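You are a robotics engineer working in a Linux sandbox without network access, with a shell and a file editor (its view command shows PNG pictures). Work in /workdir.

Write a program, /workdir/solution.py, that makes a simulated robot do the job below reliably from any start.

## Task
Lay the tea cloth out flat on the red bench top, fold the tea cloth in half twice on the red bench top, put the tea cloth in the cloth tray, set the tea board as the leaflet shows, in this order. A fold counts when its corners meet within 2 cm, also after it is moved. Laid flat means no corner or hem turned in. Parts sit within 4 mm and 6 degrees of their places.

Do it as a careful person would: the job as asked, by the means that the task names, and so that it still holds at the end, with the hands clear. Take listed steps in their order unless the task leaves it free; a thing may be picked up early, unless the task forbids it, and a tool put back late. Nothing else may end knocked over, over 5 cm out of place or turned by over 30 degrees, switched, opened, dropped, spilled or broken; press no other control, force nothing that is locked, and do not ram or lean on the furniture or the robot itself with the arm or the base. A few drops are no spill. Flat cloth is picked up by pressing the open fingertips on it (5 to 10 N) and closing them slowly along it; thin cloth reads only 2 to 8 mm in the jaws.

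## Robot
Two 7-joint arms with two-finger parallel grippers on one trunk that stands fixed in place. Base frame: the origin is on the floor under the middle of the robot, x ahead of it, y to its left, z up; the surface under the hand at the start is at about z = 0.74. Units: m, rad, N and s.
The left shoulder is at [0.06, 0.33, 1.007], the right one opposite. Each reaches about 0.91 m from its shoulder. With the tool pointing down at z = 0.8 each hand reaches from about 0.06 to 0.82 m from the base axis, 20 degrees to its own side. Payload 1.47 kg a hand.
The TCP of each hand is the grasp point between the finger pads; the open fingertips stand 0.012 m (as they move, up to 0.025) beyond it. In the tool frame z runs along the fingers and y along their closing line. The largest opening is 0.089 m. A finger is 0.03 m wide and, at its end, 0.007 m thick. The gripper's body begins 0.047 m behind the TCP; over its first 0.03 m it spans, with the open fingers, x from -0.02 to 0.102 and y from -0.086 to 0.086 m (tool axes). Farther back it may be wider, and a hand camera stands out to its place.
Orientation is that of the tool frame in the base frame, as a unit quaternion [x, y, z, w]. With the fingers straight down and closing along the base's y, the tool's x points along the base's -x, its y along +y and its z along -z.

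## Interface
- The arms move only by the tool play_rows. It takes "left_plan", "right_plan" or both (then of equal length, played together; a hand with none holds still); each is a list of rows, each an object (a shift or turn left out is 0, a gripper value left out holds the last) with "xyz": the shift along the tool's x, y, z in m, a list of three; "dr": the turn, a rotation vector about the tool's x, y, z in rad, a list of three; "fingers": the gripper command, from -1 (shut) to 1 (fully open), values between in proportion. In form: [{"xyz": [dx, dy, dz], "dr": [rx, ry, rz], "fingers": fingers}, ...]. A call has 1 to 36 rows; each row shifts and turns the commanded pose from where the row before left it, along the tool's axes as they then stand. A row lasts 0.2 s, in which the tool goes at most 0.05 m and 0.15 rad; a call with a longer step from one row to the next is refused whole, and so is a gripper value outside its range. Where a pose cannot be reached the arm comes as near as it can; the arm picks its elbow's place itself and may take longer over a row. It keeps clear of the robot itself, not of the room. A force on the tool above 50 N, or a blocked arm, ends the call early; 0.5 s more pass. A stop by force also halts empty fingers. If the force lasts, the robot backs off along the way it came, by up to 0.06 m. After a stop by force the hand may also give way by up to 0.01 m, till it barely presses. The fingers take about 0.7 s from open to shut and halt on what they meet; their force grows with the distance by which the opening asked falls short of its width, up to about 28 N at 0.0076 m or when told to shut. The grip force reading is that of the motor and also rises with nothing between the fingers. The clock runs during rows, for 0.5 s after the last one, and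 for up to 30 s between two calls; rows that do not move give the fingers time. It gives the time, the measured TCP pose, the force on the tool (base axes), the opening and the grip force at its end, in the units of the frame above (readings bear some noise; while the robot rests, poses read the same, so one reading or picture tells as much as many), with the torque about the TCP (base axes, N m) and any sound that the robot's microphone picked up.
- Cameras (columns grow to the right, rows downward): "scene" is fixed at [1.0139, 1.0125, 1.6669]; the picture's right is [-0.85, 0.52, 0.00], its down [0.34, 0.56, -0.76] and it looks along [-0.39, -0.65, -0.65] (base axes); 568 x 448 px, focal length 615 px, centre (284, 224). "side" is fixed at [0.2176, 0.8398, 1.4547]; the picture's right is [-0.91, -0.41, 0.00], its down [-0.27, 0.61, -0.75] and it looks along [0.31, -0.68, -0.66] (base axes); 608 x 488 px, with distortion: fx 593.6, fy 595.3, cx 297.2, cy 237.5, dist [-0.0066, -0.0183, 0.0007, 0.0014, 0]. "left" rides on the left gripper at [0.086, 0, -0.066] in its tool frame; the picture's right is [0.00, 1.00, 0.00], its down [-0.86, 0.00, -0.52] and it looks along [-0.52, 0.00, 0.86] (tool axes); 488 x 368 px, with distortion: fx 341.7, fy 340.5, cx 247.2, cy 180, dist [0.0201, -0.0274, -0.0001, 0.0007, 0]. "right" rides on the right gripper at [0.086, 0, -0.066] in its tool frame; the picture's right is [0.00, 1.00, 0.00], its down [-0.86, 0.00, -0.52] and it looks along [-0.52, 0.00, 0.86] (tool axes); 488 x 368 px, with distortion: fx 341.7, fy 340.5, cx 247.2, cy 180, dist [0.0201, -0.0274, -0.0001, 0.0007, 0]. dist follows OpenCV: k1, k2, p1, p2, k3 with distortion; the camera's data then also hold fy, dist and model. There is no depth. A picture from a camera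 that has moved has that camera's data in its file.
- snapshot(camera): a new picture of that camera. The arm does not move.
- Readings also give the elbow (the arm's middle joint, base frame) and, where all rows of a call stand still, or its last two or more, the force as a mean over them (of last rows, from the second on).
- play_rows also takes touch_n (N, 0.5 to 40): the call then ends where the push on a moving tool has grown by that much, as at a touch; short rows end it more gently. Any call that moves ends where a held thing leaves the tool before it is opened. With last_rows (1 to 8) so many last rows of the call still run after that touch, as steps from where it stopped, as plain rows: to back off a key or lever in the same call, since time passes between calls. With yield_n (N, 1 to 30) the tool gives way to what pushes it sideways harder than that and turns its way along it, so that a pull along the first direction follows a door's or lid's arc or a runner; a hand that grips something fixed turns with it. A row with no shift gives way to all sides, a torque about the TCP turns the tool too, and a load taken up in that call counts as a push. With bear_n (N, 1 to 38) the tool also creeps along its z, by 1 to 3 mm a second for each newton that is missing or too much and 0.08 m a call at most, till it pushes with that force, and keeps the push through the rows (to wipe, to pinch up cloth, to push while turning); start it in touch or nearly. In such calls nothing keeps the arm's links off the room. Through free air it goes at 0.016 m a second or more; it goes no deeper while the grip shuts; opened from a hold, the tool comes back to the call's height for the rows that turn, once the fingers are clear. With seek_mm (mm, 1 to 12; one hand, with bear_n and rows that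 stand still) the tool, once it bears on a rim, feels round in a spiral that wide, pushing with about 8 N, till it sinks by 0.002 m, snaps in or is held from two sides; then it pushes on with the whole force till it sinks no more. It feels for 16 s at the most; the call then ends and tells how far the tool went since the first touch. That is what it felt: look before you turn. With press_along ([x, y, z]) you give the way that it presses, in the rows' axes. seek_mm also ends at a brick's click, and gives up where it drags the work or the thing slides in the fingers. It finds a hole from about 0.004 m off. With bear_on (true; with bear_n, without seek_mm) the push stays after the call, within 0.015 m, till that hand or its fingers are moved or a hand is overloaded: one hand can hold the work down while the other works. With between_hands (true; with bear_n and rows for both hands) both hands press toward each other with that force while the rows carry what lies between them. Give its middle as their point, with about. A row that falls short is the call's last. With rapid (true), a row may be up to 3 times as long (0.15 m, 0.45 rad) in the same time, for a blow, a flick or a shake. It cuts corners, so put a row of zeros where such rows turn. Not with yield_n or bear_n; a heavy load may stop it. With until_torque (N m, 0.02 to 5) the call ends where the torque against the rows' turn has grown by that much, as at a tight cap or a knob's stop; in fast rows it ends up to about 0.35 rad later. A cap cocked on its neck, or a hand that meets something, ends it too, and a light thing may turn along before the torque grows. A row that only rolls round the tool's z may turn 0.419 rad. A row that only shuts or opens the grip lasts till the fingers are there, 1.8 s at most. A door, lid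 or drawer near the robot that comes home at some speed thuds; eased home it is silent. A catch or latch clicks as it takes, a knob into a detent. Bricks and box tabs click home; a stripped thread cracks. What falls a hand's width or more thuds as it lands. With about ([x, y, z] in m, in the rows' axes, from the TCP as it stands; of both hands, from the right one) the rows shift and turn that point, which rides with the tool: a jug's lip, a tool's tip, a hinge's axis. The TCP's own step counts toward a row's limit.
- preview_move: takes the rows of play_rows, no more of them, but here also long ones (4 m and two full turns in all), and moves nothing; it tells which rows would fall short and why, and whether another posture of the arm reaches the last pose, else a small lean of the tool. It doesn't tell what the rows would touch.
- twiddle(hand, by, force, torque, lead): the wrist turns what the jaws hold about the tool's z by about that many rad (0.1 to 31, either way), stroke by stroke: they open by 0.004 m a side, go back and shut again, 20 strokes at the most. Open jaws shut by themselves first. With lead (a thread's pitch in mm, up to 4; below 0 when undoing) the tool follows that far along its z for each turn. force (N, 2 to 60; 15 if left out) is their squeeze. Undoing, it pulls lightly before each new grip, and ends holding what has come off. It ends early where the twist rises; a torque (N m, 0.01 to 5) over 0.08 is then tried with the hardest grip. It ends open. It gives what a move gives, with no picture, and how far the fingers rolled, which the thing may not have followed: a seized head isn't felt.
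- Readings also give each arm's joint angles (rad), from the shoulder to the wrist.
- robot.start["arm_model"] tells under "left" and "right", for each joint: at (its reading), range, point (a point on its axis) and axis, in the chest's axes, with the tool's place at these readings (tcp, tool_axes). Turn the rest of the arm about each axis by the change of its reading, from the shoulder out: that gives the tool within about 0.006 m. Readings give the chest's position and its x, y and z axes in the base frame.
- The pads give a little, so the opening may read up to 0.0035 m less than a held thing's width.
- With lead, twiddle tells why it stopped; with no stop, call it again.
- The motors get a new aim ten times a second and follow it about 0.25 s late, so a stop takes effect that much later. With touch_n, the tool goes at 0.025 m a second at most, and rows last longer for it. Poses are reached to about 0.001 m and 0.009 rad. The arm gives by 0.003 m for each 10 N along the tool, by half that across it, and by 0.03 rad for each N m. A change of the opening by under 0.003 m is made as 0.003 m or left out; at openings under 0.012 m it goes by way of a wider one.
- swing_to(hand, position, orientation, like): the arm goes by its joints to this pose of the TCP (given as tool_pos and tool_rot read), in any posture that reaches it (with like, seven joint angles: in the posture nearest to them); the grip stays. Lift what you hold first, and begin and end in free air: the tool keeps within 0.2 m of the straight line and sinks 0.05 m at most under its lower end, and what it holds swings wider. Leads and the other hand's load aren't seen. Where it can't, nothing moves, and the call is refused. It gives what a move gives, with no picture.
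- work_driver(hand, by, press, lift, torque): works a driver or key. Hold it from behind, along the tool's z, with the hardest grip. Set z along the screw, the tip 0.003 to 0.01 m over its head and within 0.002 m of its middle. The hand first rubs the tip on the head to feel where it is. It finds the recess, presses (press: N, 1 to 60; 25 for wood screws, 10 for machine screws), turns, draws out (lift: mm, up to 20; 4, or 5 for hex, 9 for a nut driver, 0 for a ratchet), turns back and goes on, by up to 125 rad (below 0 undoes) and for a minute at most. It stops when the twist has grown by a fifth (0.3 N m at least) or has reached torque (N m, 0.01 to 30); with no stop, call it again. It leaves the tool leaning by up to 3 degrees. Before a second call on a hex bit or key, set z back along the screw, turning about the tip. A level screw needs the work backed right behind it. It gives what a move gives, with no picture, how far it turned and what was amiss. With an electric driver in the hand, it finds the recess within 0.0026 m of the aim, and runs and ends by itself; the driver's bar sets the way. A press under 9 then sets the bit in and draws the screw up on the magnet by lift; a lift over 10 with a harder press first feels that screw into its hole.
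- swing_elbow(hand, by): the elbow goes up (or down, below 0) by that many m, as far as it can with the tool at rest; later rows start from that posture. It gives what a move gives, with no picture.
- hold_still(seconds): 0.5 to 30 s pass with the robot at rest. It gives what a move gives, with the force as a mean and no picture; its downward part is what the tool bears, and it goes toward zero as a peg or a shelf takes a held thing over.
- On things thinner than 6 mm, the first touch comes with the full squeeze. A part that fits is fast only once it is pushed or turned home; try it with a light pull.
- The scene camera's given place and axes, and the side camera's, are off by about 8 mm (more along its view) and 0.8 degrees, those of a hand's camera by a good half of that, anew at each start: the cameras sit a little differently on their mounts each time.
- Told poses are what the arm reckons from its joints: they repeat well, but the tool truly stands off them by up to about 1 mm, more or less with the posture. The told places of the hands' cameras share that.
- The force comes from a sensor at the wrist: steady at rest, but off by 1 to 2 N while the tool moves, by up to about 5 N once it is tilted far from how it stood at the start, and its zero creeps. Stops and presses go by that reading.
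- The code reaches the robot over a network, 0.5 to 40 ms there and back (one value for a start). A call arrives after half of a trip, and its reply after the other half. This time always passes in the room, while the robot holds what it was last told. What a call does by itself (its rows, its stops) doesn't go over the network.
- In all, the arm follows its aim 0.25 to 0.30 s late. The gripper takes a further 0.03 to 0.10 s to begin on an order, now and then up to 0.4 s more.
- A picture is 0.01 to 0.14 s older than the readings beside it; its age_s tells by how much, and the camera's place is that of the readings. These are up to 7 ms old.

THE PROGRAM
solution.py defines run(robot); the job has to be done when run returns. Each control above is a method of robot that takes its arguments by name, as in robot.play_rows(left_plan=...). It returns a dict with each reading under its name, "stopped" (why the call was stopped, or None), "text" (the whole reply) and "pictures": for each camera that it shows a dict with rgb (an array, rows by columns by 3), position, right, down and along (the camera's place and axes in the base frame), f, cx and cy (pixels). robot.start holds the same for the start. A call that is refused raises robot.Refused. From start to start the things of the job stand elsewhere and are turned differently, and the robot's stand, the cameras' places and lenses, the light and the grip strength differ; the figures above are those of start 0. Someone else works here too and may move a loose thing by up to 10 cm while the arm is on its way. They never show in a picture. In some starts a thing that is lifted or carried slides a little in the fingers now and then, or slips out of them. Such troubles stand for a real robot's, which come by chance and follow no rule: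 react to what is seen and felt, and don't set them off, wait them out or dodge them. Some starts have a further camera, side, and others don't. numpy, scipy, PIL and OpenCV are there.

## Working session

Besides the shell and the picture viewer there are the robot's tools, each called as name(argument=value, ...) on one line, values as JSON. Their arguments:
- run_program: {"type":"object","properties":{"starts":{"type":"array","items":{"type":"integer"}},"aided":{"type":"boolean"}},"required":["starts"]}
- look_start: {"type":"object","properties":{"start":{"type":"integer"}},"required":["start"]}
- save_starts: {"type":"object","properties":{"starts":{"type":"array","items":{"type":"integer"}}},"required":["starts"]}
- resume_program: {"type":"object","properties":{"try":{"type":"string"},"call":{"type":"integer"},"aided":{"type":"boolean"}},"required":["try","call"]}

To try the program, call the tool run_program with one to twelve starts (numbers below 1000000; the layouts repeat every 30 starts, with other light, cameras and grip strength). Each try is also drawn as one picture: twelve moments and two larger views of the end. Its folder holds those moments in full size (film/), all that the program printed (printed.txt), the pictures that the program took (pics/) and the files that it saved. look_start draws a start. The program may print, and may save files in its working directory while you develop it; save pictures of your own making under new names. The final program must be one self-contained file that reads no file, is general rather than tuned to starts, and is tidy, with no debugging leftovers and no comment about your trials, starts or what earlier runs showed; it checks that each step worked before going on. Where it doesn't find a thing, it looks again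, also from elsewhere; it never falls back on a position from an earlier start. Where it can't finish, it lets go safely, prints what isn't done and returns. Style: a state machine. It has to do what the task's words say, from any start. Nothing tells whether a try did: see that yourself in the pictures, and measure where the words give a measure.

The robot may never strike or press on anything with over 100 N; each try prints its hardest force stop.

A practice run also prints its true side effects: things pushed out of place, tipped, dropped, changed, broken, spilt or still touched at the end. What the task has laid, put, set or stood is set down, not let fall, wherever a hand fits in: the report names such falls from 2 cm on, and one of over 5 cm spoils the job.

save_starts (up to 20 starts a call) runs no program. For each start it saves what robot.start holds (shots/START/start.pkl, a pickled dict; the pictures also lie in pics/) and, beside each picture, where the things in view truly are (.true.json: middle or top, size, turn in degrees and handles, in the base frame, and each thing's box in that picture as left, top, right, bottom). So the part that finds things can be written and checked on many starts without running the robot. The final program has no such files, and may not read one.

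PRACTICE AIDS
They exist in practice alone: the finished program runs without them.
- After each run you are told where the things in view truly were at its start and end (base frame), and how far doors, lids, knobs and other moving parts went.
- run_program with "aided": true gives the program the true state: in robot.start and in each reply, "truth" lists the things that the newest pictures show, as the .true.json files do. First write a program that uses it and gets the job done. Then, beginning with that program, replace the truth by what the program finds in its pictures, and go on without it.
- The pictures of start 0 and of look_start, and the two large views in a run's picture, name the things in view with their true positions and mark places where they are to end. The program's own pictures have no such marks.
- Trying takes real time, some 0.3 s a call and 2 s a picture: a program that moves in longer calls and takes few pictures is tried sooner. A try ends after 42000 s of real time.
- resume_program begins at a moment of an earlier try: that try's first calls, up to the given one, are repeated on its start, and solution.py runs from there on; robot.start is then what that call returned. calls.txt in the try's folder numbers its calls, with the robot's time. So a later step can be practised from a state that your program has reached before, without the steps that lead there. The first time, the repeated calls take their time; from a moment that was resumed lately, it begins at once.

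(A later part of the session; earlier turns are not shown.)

```bash
cd /workdir && cat dev/m_bench.py
```

```text
# A kind of part: the radius and height of its rim, its full height, the width at which it is gripped
# and the fingertips' height there, and its looks (size, green, blue, hollowness) with their leeway.
Kind = namedtuple("Kind", "name count radius rim height width grip looks leeway")
POT = Kind("pot", 1, 0.029, 0.062, 0.062, 0.058, 0.035, (1.02, 0.69, 0.0, 0.65), (0.03, 0.05, 0.05, 0.25))
STRAINER = Kind("strainer", 1, 0.029, 0.045, 0.045, 0.058, 0.037, (1.015, 0.49, 0.11, 0.13), (0.03, 0.04, 0.05, 0.15))
LID = Kind("lid", 1, 0.0255, 0.009, 0.03, 0.017, 0.019, (1.02, 0.65, 0.02, -0.09), (0.03, 0.04, 0.05, 0.08))
CADDY = Kind("caddy", 1, 0.022, 0.064, 0.064, 0.044, 0.036, (0.98, 0.0, -0.3, -0.1), (0.03, 0.2, 0.12, 0.1))
CUP = Kind("cup", 4, 0.022, 0.038, 0.038, 0.044, 0.018, (1.035, 0.7, 0.0, 0.45), (0.03, 0.05, 0.05, 0.18))
KINDS = (POT, STRAINER, LID, CADDY, CUP)

BOARD_SIZE, BOARD_TOP = np.array([0.252, 0.148]), 0.022
TRAY_SIZE, TRAY_TOP = np.array([0.21, 0.21]), 0.018
LEAFLET_SIZE, LEAFLET_TOP = np.array([0.42, 0.193]), 0.27
RECESSES = np.array([  # x and y on the board, and radius
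    [-0.048, 0.038, 0.0247], [0.048, 0.038, 0.0228],
    [-0.096, -0.038, 0.0137], [-0.032, -0.038, 0.0137], [0.032, -0.038, 0.0137], [0.096, -0.038, 0.0137]])
MAP = Grid([0.1, -0.9], [1.0, 1.1], 0.005)
FAN = np.array([heading(angle) for angle in np.arange(0, 2 * PI, PI / 16)])


class Part:
    """A part, its place, the level on which it stands, and how doubtful its sighting was."""

    def __init__(self, kind, at, base=0.0, doubt=0.0):
        self.kind, self.at, self.base, self.doubt = kind, at, base, doubt


class Box(namedtuple("Box", "centre yaw size")):
    """A rectangular thing on the bench."""

    def place(self, local):
        return self.centre + turned(local, self.yaw)

    def distance(self, points):
        """How far points are outside it; below 0 within."""
        beyond = abs(turned(points - self.centre, -self.yaw)) - self.size / 2
        return norm(np.maximum(beyond, 0)) + np.minimum(beyond.max(-1), 0)


def find_box(layer, size, least):
    """The rectangle that best covers a marked patch of the map, or None."""
    half = int(norm(size) / 2 / MAP.cell) + 5
    cells = MAP.cell * np.moveaxis(np.mgrid[-half:half + 1, -half:half + 1], 0, -1)
    best, found = least, None
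    for yaw in np.radians(np.arange(-135, 45 if size[0] != size[1] else -45, 2)):
        distance = Box(np.zeros(2), yaw, size).distance(cells)
        inside = np.clip(0.5 - distance / MAP.cell, 0, 1)
        around = (1 - inside) * (distance < 0.02)
        score = cv2.filter2D(layer.astype(np.float32), -1, inside / inside.sum() - 0.5 * around / around.sum())
        if score.max() > best:
            best, found = score.max(), Box(MAP.low + MAP.cell * np.array(np.unravel_index(score.argmax(), score.shape)), yaw, size)
    return found


def colour_maps(views):
    """For each cell of the map, how many views show it, show bare bench, the board's and the tray's wood."""
    maps = np.zeros((4,) + MAP.shape)
    for view in views:
        green, blue, _ = np.moveaxis(view.tints(), -1, 0)
        yellow = green - blue
        bare = (abs(yellow) < 0.2) & (green > -0.2) & (green < 0.28)
        board = (yellow > 0.48) & (blue < -0.14) & (green > 0.24) & (green < 0.45)
        tray = (yellow > 0.22) & (yellow < 0.48) & (green > 0.08) & (green < 0.3)
        for layer, mask, height in zip(maps, (np.ones_like(bare), bare, board, tray), (0, 0, BOARD_TOP, 0.012)):
            image, shown = view.plan(MAP, BENCH_Z + height, mask.astype(np.float32))
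            layer += image * shown
    return maps[0], maps[1], maps[2] / np.maximum(maps[0], 1), maps[3] / np.maximum(maps[0], 1)


def fit_circle(grid, image, shown, centre, radius, reaches):
    """Fits a circle to the places where an image falls off outward. Also returns the share that fits."""
    for far in reaches:
        offsets = np.linspace(-far, far, 25) * grid.cell
        ways = FAN[grid.sample(shown.astype(np.float32), centre + (radius + 3 * grid.cell) * FAN) > 0.99]
        if len(ways) < 12:
            return centre, radius, 0.0
        profiles = grid.sample(image, centre + (radius + offsets[:, None]) * ways[:, None])
        points = centre + (radius + falls(profiles, offsets))[:, None] * ways
        fit = optimize.least_squares(lambda x: (norm(points - x[:2]) - x[2]) / grid.cell, np.r_[centre, radius],
                                     loss="cauchy", f_scale=0.4, x_scale=grid.cell)
        centre, radius = fit.x[:2], fit.x[2]
    return centre, radius, (abs(fit.fun) < 0.7).sum() / len(FAN)


def find_parts(view, base=0.0):
    """The parts that stand upright at a level in a picture, known by their rims."""
    level = BENCH_Z + base + 0.04
    depth = view.eye[2] - level
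    corners = view.ground(np.array([[0, 0], [0, 1], [1, 0], [1, 1]]) * view.rgb.shape[1::-1], level)[:, :2]
    grid = Grid(np.maximum(corners.min(0), view.eye[:2] - 1.3 * depth), np.minimum(corners.max(0), view.eye[:2] + 1.3 * depth),
                max(depth / view.K[0, 0], 0.0008))
    image, shown = view.plan(grid, level, view.tints())
    green, blue, light = np.moveaxis(image, -1, 0)
    pale = light + (green - blue) / 3 - blue
    slope = np.array(np.gradient(cv2.GaussianBlur(pale, (0, 0), 1.0))) * ndimage.binary_erosion(shown, iterations=3)
    slope = (slope / (np.hypot(*slope) + 0.03)).astype(np.float32)
    radii = np.array([kind.radius * depth / (depth + 0.04 - kind.rim) for kind in KINDS])
    scores = []
    for radius in radii / grid.cell:
        steps = np.mgrid[-int(radius) - 4:int(radius) + 5, -int(radius) - 4:int(radius) + 5]
        ring = np.exp(-(np.hypot(*steps) - radius) ** 2 / 2)
        scores.append(-sum(cv2.filter2D(slope[k], -1, ring * steps[k] / radius / ring.sum()) for k in (0, 1)))
    best = np.max(scores, axis=0)
    parts = []
    for cell in np.argwhere((best == ndimage.maximum_filter(best, int(2 * radii.min() / grid.cell))) & (best > 0.33)):
        guess = radii[np.argmax([score[tuple(cell)] for score in scores])]
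        centre, radius, share = fit_circle(grid, pale, shown, grid.low + grid.cell * cell, guess, (3.5, 2.5))

        def band(layer, inner, outer):
            return np.median(grid.sample(layer, centre + radius * np.linspace(inner, outer, 4)[:, None, None] * FAN))

        looks = band(green, 0.6, 0.9), band(blue, 0.6, 0.9), band(pale, 0.88, 0.95) - band(pale, 0.6, 0.75)
        odds = [norm((np.r_[radius / size, looks] - kind.looks) / kind.leeway) for kind, size in zip(KINDS, radii)]
        if share > 0.6 and min(odds) < 4.5:
            kind = KINDS[np.argmin(odds)]
            at = view.ground(view.project(np.r_[centre, level]), BENCH_Z + base + kind.rim)[:2]
            parts.append(Part(kind, at, base, min(odds) + 8 * (1 - share) + 2 * norm(at - view.eye[:2]) / depth))
    return parts


def board_edges():
    """Points along the edges of the board, and the way outward at each."""
    normals = np.repeat([[1, 0], [-1, 0], [0, 1], [0, -1]], 20, axis=0)
    along = np.tile(np.linspace(-0.9, 0.9, 20), 4)[:, None] * abs(normals[:, ::-1])
    return (normals + along) * BOARD_SIZE / 2, normals


def fit_board(views, board, mount, calibrate):
    """Fits the board to its edges in pictures from above; to calibrate, also the camera's seat on its mount."""
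    points, normals = board_edges()
    level = BENCH_Z + BOARD_TOP
    spread = np.r_[0.004, 0.004, 0.008, 0.008, 0.008, 0.008] * calibrate
    state = np.r_[np.zeros(6), board.centre, board.yaw, 0]
    for far in (0.018, 0.006, 0.004):
        offsets, found = np.linspace(-far, far, 41), []
        for view in views:
            view.seat(mount + state[:6] * spread)
            lines = state[6:8] + turned(points[:, None] + offsets[:, None] * normals[:, None], state[8])
            pixels = view.project(np.dstack([lines, np.full(lines.shape[:2], level)])).astype(np.float32)
            image = cv2.GaussianBlur(view.rgb[..., 1].astype(np.float32), (0, 0), 0.7)
            shown = cv2.remap(view.clear, pixels, None, cv2.INTER_NEAREST).all(1)
            edges = points + falls(cv2.remap(image, pixels, None, cv2.INTER_CUBIC), offsets)[:, None] * normals
            found.append((view, view.project(np.c_[state[6:8] + turned(edges, state[8]), np.full(len(edges), level)]), shown))

        def misfit(x):
            return np.concatenate([
                (((turned(view.seat(mount + x[:6] * spread).ground(pixels, level)[:, :2] - x[6:8], -x[8]) - points) * normals).sum(1)
                 - x[9])[shown] for view, pixels, shown in found])

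        state = optimize.least_squares(lambda x: np.r_[misfit(x) / 0.0004, x[:6], x[9] / 0.0005], state, loss="cauchy",
                                       x_scale=np.r_[np.ones(6), 0.003, 0.003, 0.01, 0.001]).x
    if (abs(misfit(state)) < 0.0008).sum() < 40 * len(views):
        raise Trouble("the board's edges are not where they were expected")
    return Box(state[6:8], state[8], BOARD_SIZE), mount + state[:6] * spread


def recess_darkness(view, board):
    """How much darker the picture is within the recesses than around them."""
    rings = board.place(RECESSES[:, None, None, :2] + (RECESSES[:, 2, None] + [-0.003, 0.004])[..., None, None] * FAN)
    light = lookup(view.tints()[..., 2], view.project(np.concatenate([rings, np.full(rings.shape[:-1] + (1,), BENCH_Z + BOARD_TOP)], -1)))
    return np.median(light[:, 1] - light[:, 0], axis=1)


class Bench:
    """What is known of the bench top and the things on it."""

    def __init__(self, arms):
        self.arms = arms
        self.board = self.tray = self.leaflet = None
        self.loose, self.seated = [], []

    def survey(self):
        arms, views = self.arms, []
        for number, (x, left, right) in enumerate(((0.38, 0.32, -0.3), (0.68, 0.32, -0.3), (0.68, 0.64, 0.02), (0.38, 0.64, 0.02))):
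            poses = {hand: view_pose(above([x, y], 0), 0.5, PI, hand=hand) for hand, y in zip(HANDS, (left, right))}
            arms.move(poses, width=OPEN)
            views += [arms.view(hand) for hand in HANDS]
        if self.outline(views)[1][0] < -0.58:
            for x in (0.38, 0.66):
                arms.move({"right": view_pose(above([x, -0.56], 0), 0.5, PI, hand="right")})
                views.append(arms.view("right"))
        self.read(views)
        arms.rest["right"] = pose_at("right", [0.4, max(self.ends[0] - 0.04, -0.55), 1.08], PI)
        arms.move(arms.rest)

    def outline(self, views):
        """The bench's near edge, and its ends."""
        bare = largest(ndimage.binary_opening(colour_maps(views)[1] > 0.6, iterations=2))
        rows, columns = np.flatnonzero(bare.sum(1) > 60), np.flatnonzero(bare.sum(0) > 25)
        if not len(rows) or not len(columns):
            raise Trouble("the bench is not in view")
        return MAP.low[0] + MAP.cell * rows[0], MAP.low[1] + MAP.cell * columns[[0, -1]]

    def read(self, views):
        cells = MAP.points()
        seen, bare, board, tray = colour_maps(views)
        self.near, self.ends = self.outline(views)
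        self.top = (cells[..., 0] >= self.near) & (cells[..., 1] >= self.ends[0]) & (cells[..., 1] <= self.ends[1])
        taken = self.top & (bare < 0.6)
        found = find_box(board * self.top, BOARD_SIZE, 0.25), find_box(tray * self.top, TRAY_SIZE, 0.25) or self.tray
        if None in found:
            raise Trouble("the board or the tray is not in view")
        self.take_board(found[0])
        self.tray = found[1]
        taken &= (self.board.distance(cells) > 0.012) & (self.tray.distance(cells) > 0.012)
        self.leaflet = find_box(taken * np.where(seen > 0, 1.0, 0.5), LEAFLET_SIZE, 0.35) or Box(np.array([2.0, 0]), 0, LEAFLET_SIZE)
        taken &= self.leaflet.distance(cells) > 0.012
        self.loose = []
        for part in sorted((part for view in views for part in find_parts(view)), key=lambda part: part.doubt):
            if (self.near - 0.02 < part.at[0] < 0.88 and self.leaflet.distance(part.at) > 0 and self.board.distance(part.at) > 0
                    and all(norm(part.at - other.at) > 0.035 for other in self.loose)
                    and sum(other.kind is part.kind for other in self.loose) < part.kind.count):
                self.loose.append(part)
                taken &= norm(cells - part.at) > part.kind.radius + 0.008
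        self.unknown = taken & (seen == 0)
        self.clutter = ndimage.binary_opening(taken & (seen > 0), iterations=2)

    def surroundings(self, points, skip=()):
        """The level distance from points to each thing on the bench, and the things' heights."""
        parts = [part for part in self.loose + self.seated if part not in skip]
        discs = [[*part.at, part.kind.radius, part.base + part.kind.rim + 0.008 * (part.kind is LID)] for part in parts]
        discs += [[*part.at, LID.width / 2, part.base + LID.height] for part in parts if part.kind is LID]
        discs += [[*cell, 0.014, 0.06 if cell[0] < 0.85 else 0.15] for cell in MAP.points()[::4, ::4][self.clutter[::4, ::4]]]
        discs = np.array(discs + [[2, 0, 0, 0]])
        points = np.asarray(points)[..., :2]
        boxes = [(self.board, BOARD_TOP), (self.tray, TRAY_TOP)] + [
            (self.leaflet._replace(size=LEAFLET_SIZE * [1, 1 - low]), LEAFLET_TOP * (low + 0.25)) for low in (0, 0.25, 0.5, 0.75)]
        distances = np.concatenate([norm(points[..., None, :] - discs[:, :2]) - discs[:, 2],
                                    np.stack([box.distance(points) for box, _ in boxes], -1)], -1)
        return distances, np.r_[discs[:, 3], [height for _, height in boxes]]

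    def inset(self, points):
        """How far points are within the edges of the bench top."""
        return np.minimum(points[..., 0] - self.near, np.minimum(points[..., 1] - self.ends[0], self.ends[1] - points[..., 1]))

    def take_board(self, box):
        """Keeps a newly seen place of the board, the same way round as before."""
        flip = self.board is not None and np.cos(box.yaw - self.board.yaw) < 0
        self.board = box._replace(yaw=wrap(box.yaw + PI * flip))

    def board_pose(self, height, turn=0.0, tilt=0.28):
        """A pose with the left camera over the board, so that it sees none of its sides."""
        yaw = easy_yaw("left", self.board.centre) + turn
        pose = np.r_[0, 0, 0, yaw, -tilt * heading(yaw)]
        pose[:3] = above(self.board.centre - 0.05 * heading(yaw), BOARD_TOP + height) - rotation(pose) @ CAMERA_AT
        return pose

    def calibrate(self):
        """Finds how the left camera sits on its mount, and which way round the board lies."""
        arms, views = self.arms, []
        for height, turn, tilt in ((0.4, 0, 0.3), (0.4, 1.5, 0.4), (0.22, 1.5, 0.2), (0.22, 0, 0.2), (0.22, -1.5, 0.2), (0.4, -1.5, 0.4)):
            arms.move({"left": self.board_pose(height, turn, tilt)}, width=OPEN)
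            views.append(arms.view("left"))
        arms.move({"left": arms.rest["left"]})
        board, arms.mounts["left"] = fit_board(views, self.board, np.zeros(6), True)
        self.board = max((board, board._replace(yaw=wrap(board.yaw + PI))), key=lambda box: recess_darkness(views[0], box).sum())

    def refit_board(self):
        self.board = fit_board([self.arms.view("left")], self.board, self.arms.mounts["left"], False)[0]
```

```bash
cd /workdir && cat dev/m_parts.py dev/e29.py dev/x_dbg.py
```

```text
# The place of a part on the board: its recess, the level of its foot, and that of the rim it passes.
Seat = namedtuple("Seat", "kind recess base rim")
SEATS = (Seat(POT, 0, 0.012, BOARD_TOP), Seat(STRAINER, 0, 0.0375, 0.074), Seat(LID, 0, 0.07, 0.0825),
         Seat(CADDY, 1, 0.012, BOARD_TOP), *(Seat(CUP, recess, 0.012, BOARD_TOP) for recess in (2, 3, 4, 5)))
LEANS = (0, 0.15, -0.15, 0.3, -0.3, 0.45, -0.45, 0.6)


def hand_shape(width):
    """Balls that cover the hand at an opening: x, y, z in the tool frame and radius."""
    finger = [(x, y, z, radius) for x in (-0.01, 0, 0.01)
              for y, z, radius in ((0.0035, tip_length(width) - 0.004, 0.005), (0.005, 0.003, 0.006), (0.009, -0.018, 0.009))]
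    finger += [(0, 0.018, -0.042, 0.017), (0, 0.02, -0.065, 0.022)]
    return np.array([(x, side * (width / 2 + y), z, radius) for x, y, z, radius in finger for side in (-1, 1)]
                    + [(0, 0, -0.085, 0.038), (0.05, 0, -0.073, 0.025), (0.085, 0, -0.073, 0.026), (0, 0, -0.13, 0.06), (0, 0, -0.2, 0.06)])


def grip_pose(kind, at, base, yaw, lean):
    """The pose that holds an upright part. The hand leans about its closing line, away from the camera's side."""
    height = base + kind.grip + tip_length(kind.width) * np.cos(lean) + 0.013 * abs(np.sin(lean)) * (kind.height - kind.grip < 0.015)
    pose = np.r_[above(at, height), yaw, -lean * heading(yaw)]
    pose[:2] -= np.clip(height - base - kind.height + 0.004, 0, None) * np.tan(lean) * -heading(yaw)
    return pose


def in_reach(hand, pose):
    return 0.18 < wrist_distance(hand, pose) < 0.636 and abs(twist(hand, pose, pose[3])) < 2.45


class Parts:
    """Moves the parts of the tea set."""

    def __init__(self, arms, bench):
        self.arms, self.bench = arms, bench

    def placed(self, poses, shape):
        return np.array([pose[:3] + shape[:, :3] @ rotation(pose).T for pose in poses])

    def gaps(self, poses, width, skip):
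        """The room that the hand has at each pose."""
        shape = hand_shape(width)
        centres = self.placed(poses, shape)
        distances, heights = self.bench.surroundings(centres, skip)
        return (np.hypot(np.maximum(distances, 0), np.maximum(centres[..., 2:] - BENCH_Z - heights, 0)).min(-1) - shape[:, 3]).min(-1)

    def best_pose(self, hand, poses, width, skip):
        """The cost and the pose of the best of those poses that are in reach and have room."""
        def clear_of_other(pose):
            both = {hand: pose, OTHER[hand]: self.arms.rest[OTHER[hand]]}
            return hand_gap(both["left"], both["right"]) > 0.04

        poses = [pose for pose in poses if in_reach(hand, pose) and clear_of_other(pose)]
        if not poses:
            return np.inf, None
        gaps = self.gaps(poses, width, skip)
        strain = np.array([abs(twist(hand, pose, pose[3])) for pose in poses])
        costs = np.where(gaps > 0.001, 100 * np.maximum(0.018 - gaps, 0) + 0.05 * strain + np.maximum(strain - 2, 0), np.inf)
        return costs.min(), poses[np.argmin(costs)]

    def holding(self, hand, part, at, base, lean, play):
        """The best pose to hold a part at a place, with the jaws wider than it by some play."""
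        poses = [grip_pose(part.kind, at, base, easy_yaw(hand, at) + turn, lean) for turn in np.linspace(-2.4, 2.4, 25)]
        return self.best_pose(hand, poses, part.kind.width + play, [part])

    def plan(self, hand, part, at, base, play):
        """The cost, lean and both end poses of a carry."""
        best = (np.inf, 0, None, None)
        for lean in LEANS:
            if 2 * abs(lean) < best[0]:
                (first, start), (second, end) = (self.holding(hand, part, *place, lean, room)
                                                 for place, room in (((part.at, part.base), 0.02), ((at, base), play)))
                best = min(best, (first + second + 2 * abs(lean), lean, start, end), key=lambda option: option[0])
        return best

    def route(self, hand, end, shape, margin, floor, skip=(), lean=None):
        """The lowest short way to a pose that clears all things. With a lean, it keeps a part upright."""
        start = self.arms.pose(hand)
        ends = np.array([start, end])
        ends[:, 3] = [twist(hand, pose, pose[3]) for pose in ends]
        middle, length = ends[:, :2].mean(0), norm(ends[1, :2] - ends[0, :2])
        side = across(unit(ends[1, :2] - ends[0, :2]))
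        share = np.linspace(0, 1, 4 + int(length / 0.015))[:, None]
        best = (np.inf, None)
        for bow in sorted(np.arange(-0.3, 0.31, 0.03), key=abs):
            for skew in (1, 0.5, 2):
                poses = ends[0] + share * (ends[1] - ends[0])
                poses[:, :2] += bow * side * np.sin(PI * share ** skew)
                cost = norm(np.diff(poses[:, :2], axis=0)).sum()
                if cost >= best[0] or abs(bow) > length:
                    continue
                poses[:, 3] += [easy_yaw(hand, pose) for pose in poses]
                if lean is not None:
                    poses[:, 4:] = [-lean * heading(yaw) for yaw in poses[:, 3]]
                    poses[:, 2] = floor
                centres = self.placed(poses, shape)
                distances, heights = self.bench.surroundings(centres, skip)
                room = shape[:, 3:] + margin * (heights < 0.125)
                over = (shape[:, 3:] + max(margin, 0.01)) * np.sqrt(np.maximum(1 - (distances.clip(0) / room) ** 2, 0))
                lifts = np.where(distances < room, BENCH_Z + heights + over - centres[..., 2:], 0)
                lifts = ndimage.maximum_filter1d(lifts.max((1, 2)).clip(0), 3)
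                poses[:, 2] += lifts
                cost += 15 * lifts.max() + 15 * lifts.mean() + 5 * np.maximum(0.33 - reach(hand, poses), 0).mean()
                cost += 2 * np.mean(self.bench.inset(poses) < 0.03) * (lean is not None)
                if cost < best[0] and all(in_reach(hand, pose) for pose in poses[1:-1:2]):
                    best = (cost, poses)
        if best[1] is None:
            raise Trouble("the %s hand has no free way" % hand)
        return best[1]

    def retire(self, hand):
        arms = self.arms
        if norm(arms.pose(hand)[:3] - arms.rest[hand][:3]) > 0.03:
            arms.move({hand: [*self.route(hand, arms.rest[hand], hand_shape(OPEN), 0.02, 0)[2:-1:2], arms.rest[hand]]})
        arms.straighten(hand)

    def travel(self, hand, pose, width):
        """Takes an empty hand to a pose, with the other one out of the way."""
        self.retire(OTHER[hand])
        self.arms.move({hand: [*self.route(hand, pose, hand_shape(OPEN), 0.02, 0)[2:-1:2], pose]}, width=width)

    def inspect(self, hand, at, base=0.0, yaw=None):
        """Looks at a place from near by. Returns the parts that show."""
        yaw = easy_yaw(hand, at) if yaw is None else yaw
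        options = [(abs(turn) + 10 * (distance - 0.2), view_pose(above(at, base + 0.04), distance, yaw + turn, 0.35, hand))
                   for distance in (0.2, 0.26, 0.34) for turn in np.arange(-2.4, 2.5, 0.6)]
        for _, pose in sorted(options, key=lambda option: option[0]):
            if in_reach(hand, pose) and self.gaps([pose], OPEN, ())[0] > 0.03:
                self.travel(hand, pose, OPEN)
                return find_parts(self.arms.view(hand), base)
        raise Trouble("the %s hand cannot look at a part" % hand)

    def take(self, hand, part, at, base, play):
        """Takes a part for a carry. Returns the lean and the pose at the carry's end."""
        arms, kind = self.arms, part.kind
        start = self.plan(hand, part, at, base, play)[2]
        for _ in range(3):
            seen = [other for other in self.inspect(hand, part.at, part.base, None if start is None else start[3])
                    if other.kind is kind and norm(other.at - part.at) < 0.03]
            if not seen:
                raise Trouble("the %s is not where it was" % kind.name)
            moved, part.at = norm(seen[0].at - part.at), seen[0].at
            if moved < 0.015:
                break
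        _, lean, start, end = self.plan(hand, part, at, base, play)
        if start is None:
            raise Trouble("the %s cannot be taken" % kind.name)
        dbg(part_error, arms, part, "seen lean %.2f twists %.1f %.1f" % (lean, twist(hand, start, start[3]), twist(hand, end, end[3])))
        over = start + [0, 0, kind.height - kind.grip + 0.015, 0, 0, 0]
        self.travel(hand, over + [0, 0, 0.04, 0, 0, 0], kind.width + 0.02)
        if arms.move({hand: [over, start]}, step=0.005, touch_n=6):
            arms.shift([hand], [0, 0, 0.07], rapid=False)
            raise Trouble("the hand met something over the " + kind.name)
        arms.grip([hand], 0)
        if abs(arms.width(hand) - kind.width + 0.001) > 0.005:
            dbg(log, "width", arms.width(hand))
            self.let_go(hand, kind.width + 0.02)
            raise Trouble("the grip on the %s is not right" % kind.name)
        return lean, end

    def let_go(self, hand, width):
        self.arms.grip([hand], width)
        self.arms.shift([hand], [0, 0, 0.05], step=0.025, rapid=False)

    def carry(self, hand, part, lean, end, rim, skip=()):
        """Carries a part low over the bench till it hangs over the rim of its place."""
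        arms, kind = self.arms, part.kind
        start = arms.pose(hand)
        shape = hand_shape(kind.width)
        bottom = above(part.at, part.base + 0.004) - start[:3] + np.c_[(kind.radius - 0.004) * FAN[::4], np.zeros(8)]
        shape = np.vstack([shape, np.c_[bottom @ rotation(start), np.full(8, 0.004)]])
        floor = start[2] - part.base + 0.01
        margin = np.clip(self.gaps([start, end], kind.width, [part, *skip]).min() - 0.004, 0.002, 0.01)
        poses = self.route(hand, end, shape, margin, floor, [part, *skip], lean)
        hover = np.r_[end[:2], floor + rim - 0.002, end[3:]]
        poses[-1, 2] = max(poses[-1, 2], hover[2])
        dbg(log, "   carry", len(poses), "top %.3f" % (poses[:, 2].max() - floor), "w", arms.width(hand), "lean", lean, "gap %.3f" % margin, poses[np.argmax(poses[:, 2])][:4], end[:4])
        try:
            arms.move({hand: [*poses, hover]}, step=0.02)
        except Trouble:
            dbg(part_error, arms, part, "SLIP", True)
            self.let_go(hand, kind.width + 0.02)
            raise

    def put_down(self, hand, part, pose):
        self.arms.move({hand: pose - [0, 0, 0.003, 0, 0, 0]}, step=0.003, touch_n=4)
        self.let_go(hand, part.kind.width + 0.02)

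    def relay(self, hand, part, at):
        """Stands a part at another place of the bench."""
        lean, end = self.take(hand, part, at, 0.0, 0.02)
        self.carry(hand, part, lean, end, 0.0)
        self.put_down(hand, part, end)
        part.at, part.base = at, 0.0

    def seat(self, part, seat):
        """Sets a part into its place on the board, or else stands it back where it was."""
        arms, bench = self.arms, self.bench
        self.retire("left")
        self.travel("left", bench.board_pose(0.36), OPEN)
        bench.refit_board()
        at = bench.board.place(RECESSES[seat.recess, :2])
        lean, end = self.take("left", part, at, seat.base, 0.008)
        start = arms.pose("left")
        self.carry("left", part, lean, end, seat.rim)
        dbg(held_error, arms, part, at)
        hover = np.r_[end[:2], arms.pose("left")[2] - 0.002, end[3:]]
        arms.move({"left": [hover, end - [0, 0, 0.003, 0, 0, 0]]}, step=0.003, touch_n=4)
        dbg(log, "   SEAT", part.kind.name, "dz %.4f" % (arms.pose("left")[2] - end[2]), (arms.pose("left")[:2] - end[:2]) * 1000)
        if arms.pose("left")[2] > end[2] + 0.003:
            down = rotation(end).T @ [0, 0, -1]
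            arms.play({"left": [{}] * 3}, bear_n=8, seek_mm=4, press_along=down.tolist())
            dbg(log, "   SEEK dz %.4f" % (arms.pose("left")[2] - end[2]), (arms.pose("left")[:2] - end[:2]) * 1000, arms.last["text"][:200].replace("\n", " "))
        if arms.pose("left")[2] > end[2] + 0.003:
            arms.move({"left": hover}, step=0.01, rapid=False)
            self.carry("left", Part(part.kind, at, hover[2] - end[2] + seat.base), lean, start, 0.0, [part])
            self.put_down("left", part, start)
            raise Trouble("the %s does not go into its place" % part.kind.name)
        self.let_go("left", part.kind.width + 0.008)
        part.at, part.base = at, seat.base
        bench.loose.remove(part)
        bench.seated.append(part)

    def move_aside(self, part, cost):
        """Stands a part at the free place with the least cost, by the hand that does it best."""
        bench = self.bench
        places = MAP.points()[::4, ::4].reshape(-1, 2)
        places = places[bench.inset(places) > 0.05]
        distances, heights = bench.surroundings(places, [part])
        room = (distances - np.where(heights > 0.066, 0.05, 0)).min(-1)
        costs = np.where(room > 0.05, cost(places) + 5 * np.maximum(0.07 - room, 0), np.inf)
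        best = (np.inf, None, None)
        for hand in HANDS:
            if any(np.isfinite(self.holding(hand, part, part.at, part.base, lean, 0.02)[0]) for lean in LEANS):
                own = np.where(abs(reach(hand, places) - 0.485) < 0.215, costs, np.inf)
                for index in np.argsort(own)[:120:8]:
                    if own[index] < best[0]:
                        effort = self.plan(hand, part, places[index], 0.0, 0.02)[0] + 20 * max(0.3 - reach(hand, part.at), 0)
                        best = min(best, (own[index] + effort, hand, places[index]), key=lambda option: option[0])
                        if np.isfinite(effort):
                            break
        if best[1] is None:
            raise Trouble("the %s cannot be moved" % part.kind.name)
        dbg(log, "relay", part.kind.name, best[1], part.at, best[2])
        self.relay(best[1], part, best[2])

    def bring_near(self, part, seat):
        """Hands a part on along the bench till the left hand can take it to the board."""
        at = self.bench.board.place(RECESSES[seat.recess, :2])
        for _ in range(3):
            if 0.28 < reach("left", part.at) < 0.7 and np.isfinite(self.plan("left", part, at, seat.base, 0.008)[0]):
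                return
            self.move_aside(part, lambda places: norm(places - part.at) + 10 * np.maximum(abs(reach("left", places) - 0.48) - 0.14, 0)
                            + 10 * np.maximum(self.arms.rest["right"][1] + 0.33 - places[:, 1], 0))
        raise Trouble("the %s is out of reach" % part.kind.name)
def go(robot):
    a = Arms(robot); b = Bench(a); P = Parts(a, b)
    for h in HANDS: a.swing(h, HOME[h])
    b.survey(); b.calibrate(); log('mount', a.mounts['left'] * 1000, len(b.loose), 't', a.last['time'])
    for seat in SEATS:
        for k in range(3):
            parts = sorted([p for p in b.loose if p.kind is seat.kind], key=lambda p: -p.at[1])
            if not parts: log('none', seat.kind.name); break
            try: P.bring_near(parts[-(k % 2)], seat); P.seat(parts[-(k % 2)], seat); break
            except Trouble as e:
                log('TROUBLE', e, a.pose('left')[:3], a.pose('right')[:3], 'call?', a.last['time'])
                for h in HANDS: P.retire(h)
                b.survey(); log('  loose', [(p.kind.name, p.at) for p in b.loose if p.kind is seat.kind])
        else: break
    P.travel('left', b.board_pose(0.36), OPEN); v = a.view('left'); save_o(v.rgb[..., ::-1]); pickle.dump((v.__dict__, tuple(b.board)), open('end.pkl', 'wb'))
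    for p in b.seated:
        t = true_part(a, p.kind, p.at); log('END', p.kind.name, t and (np.round(1000 * (t['centre'][:2] - p.at), 1), t['tilt'], t['foot_top_z']))
    log('t', a.last['time'])
NAME = {'tasting cup': 'cup', 'brewing pot': 'pot', 'tea strainer': 'strainer', 'pot lid': 'lid', 'leaf caddy': 'caddy'}
def dbg(f, *args): return f(*args)
def save_o(im):
    save_o.n += 1; cv2.imwrite('o%02d.png' % save_o.n, im)
save_o.n = 0
def cl(a):
    t = truth(a.shot, 'tea cloth')
    if t: log('   cloth', np.array(t[0]['own_corners']).tolist(), 'open', t[0]['lies_open'], 'top', t[0]['top_z'])
    return np.array(t[0]['own_corners']) if t else None
def st(a, tag, hs=HANDS):
    l = a.last
    log(tag, 't', l['time'], *[f"| {h[0]} {a.tip(h)} F{a.force(h)} w{l[h+'_width']}" for h in hs], (l['stopped'] or '')[:20])
def scene(a):
    a.shot = a.robot.snapshot(camera='scene'); return cl(a)
def true_part(a, kind, at):
    T = [t for t in a.shot.get('truth', []) if NAME.get(t['name']) == kind.name]
    return min(T, key=lambda t: norm(np.array(t['centre'][:2]) - at)) if T else None
def part_error(a, part, tag, fresh=False):
    if fresh: save_o(a.view('left' if a.pose('left')[2] < 1 else 'right').rgb[..., ::-1])
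    t = true_part(a, part.kind, part.at)
    if not fresh and (not t or norm(part.at - t['centre'][:2]) < 0.002): return
    log(' ', part.kind.name, part.at, tag, t and (np.round(1000 * (part.at - t['centre'][:2]), 1), t['tilt'], t['foot_top_z']), 't', a.last['time'])
def held_error(a, part, at):
    v = a.view('left'); t = true_part(a, part.kind, at); save_o(v.rgb[..., ::-1])
    pickle.dump((v.__dict__, part.kind.name, at, a.pose('left'), a.shot.get('truth')), open('held%02d.pkl' % save_o.n, 'wb'))
    log('   held', t and (np.round(1000 * (t['centre'][:2] - at), 1), t['tilt'], t['foot_top_z']), 'q', np.round(a.last['left_joint angles'], 1))
def show_sight(self, v, s):
    G = self.grid; a = self.arms; C = cl(a)
    im = v.plan(G, BENCH_Z + 0.002)[0][::-1, ::-1, ::-1].copy()
    def px(p): return tuple(np.round(np.array(G.shape) - 1 - (p[:2] - G.low) / G.cell).astype(int)[::-1].tolist())
    for k in s.corners:
        for e, l in k.hems: cv2.line(im, px(k.at), px(k.at + e * l), (0, 255, 0) if k.skew < 0.22 else (255, 128, 0), 1)
    if C is not None:
        for k, q in enumerate(C): cv2.circle(im, px(q), 4, (0, 255, 255), 1); cv2.putText(im, str(k), px(q + 0.005), 0, 0.5, (0, 255, 255), 1)
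        t = truth(a.shot, 'tea cloth')[0]
        cv2.putText(im, 'open %.2f top %.3f A %.2f' % (t['lies_open'], t['top_z'], s.area / .295 ** 2), (5, 390), 0, 0.6, (0, 255, 255), 1)
    save_o(im); log('  o%d' % save_o.n, 'sides', s.sides, 'area %.3f' % (s.area / .295 ** 2), 'cuts', s.cuts, 'true', C is not None and norm(C - np.roll(C, 1, 0)), C is not None and norm(C[:2] - C[2:]))
def check_tip(self, views, tip):
    a = self.arms; C = cl(a)
    check_tip.n += 1
    pickle.dump(([(v.__dict__, p) for v, p in views], tip, C, self.zone), open('tip%d.pkl' % check_tip.n, 'wb'))
    if C is None or tip is None: return tip
    p = views[-1][1]; C = (C - hung_at(p, np.zeros(3))) @ Rot.from_euler('z', p[3]).as_matrix(); c = C[np.argmin(norm(C - tip))]; log('tip', tip, 'err', tip - c, 'depths', np.sort(-C[:, 2]))
    return tip
check_tip.n = 0
def run(robot):
    try: go(robot)
    except Exception:
        import traceback; log(traceback.format_exc()[-600:])
def variant():
    f = '/workdir/dev/variant.txt'; n = int(open(f).read())
    if 'runs' in os.getcwd(): open(f, 'w').write(str(n + 1))
    log('variant', n); return n
def spread(a, tag=''):
    t = truth(a.shot, 'tea cloth')
    if not t: return log(tag, 'not seen')
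    C = np.array(t[0]['own_corners']); D = C[:, None] - C[None]
    log(tag, 'max2d %.0f max3d %.0f' % (1000 * norm(D[..., :2]).max(), 1000 * norm(D).max()), np.round(1000 * (C - [*C.mean(0)[:2], .74])).astype(int).tolist(), 'top', t[0]['top_z'])
def side_shot(a, h, tag=''):
    v = a.view(h); spread(a, tag); save_o(cv2.resize(v.rgb[:300, 60:428, ::-1], (400, 326)))
def top_shot(a, h, p, tag='', d=0.3):
    a.move({h: view_pose(above(p, 0), d, PI, hand=h)}, width=OPEN); v = a.view(h); spread(a, tag)
    G = Grid(np.asarray(p) - 0.13, np.asarray(p) + 0.13, 0.0008); im = v.plan(G, BENCH_Z + 0.005)[0][::-1, ::-1, ::-1].copy()
    for t in truth(a.shot, 'tea cloth'):
        for k, q in enumerate(np.array(t['own_corners'])):
            q = v.ground(v.project(q), BENCH_Z + 0.005); px = tuple(np.round(np.array(G.shape) - 1 - (q[:2] - G.low) / G.cell).astype(int)[::-1].tolist())
            cv2.circle(im, px, 2, (0, 255, 255), -1); cv2.putText(im, str(k), (px[0] + 3, px[1] - 3), 0, 0.4, (0, 255, 255), 1)
    save_o(im); return v
```

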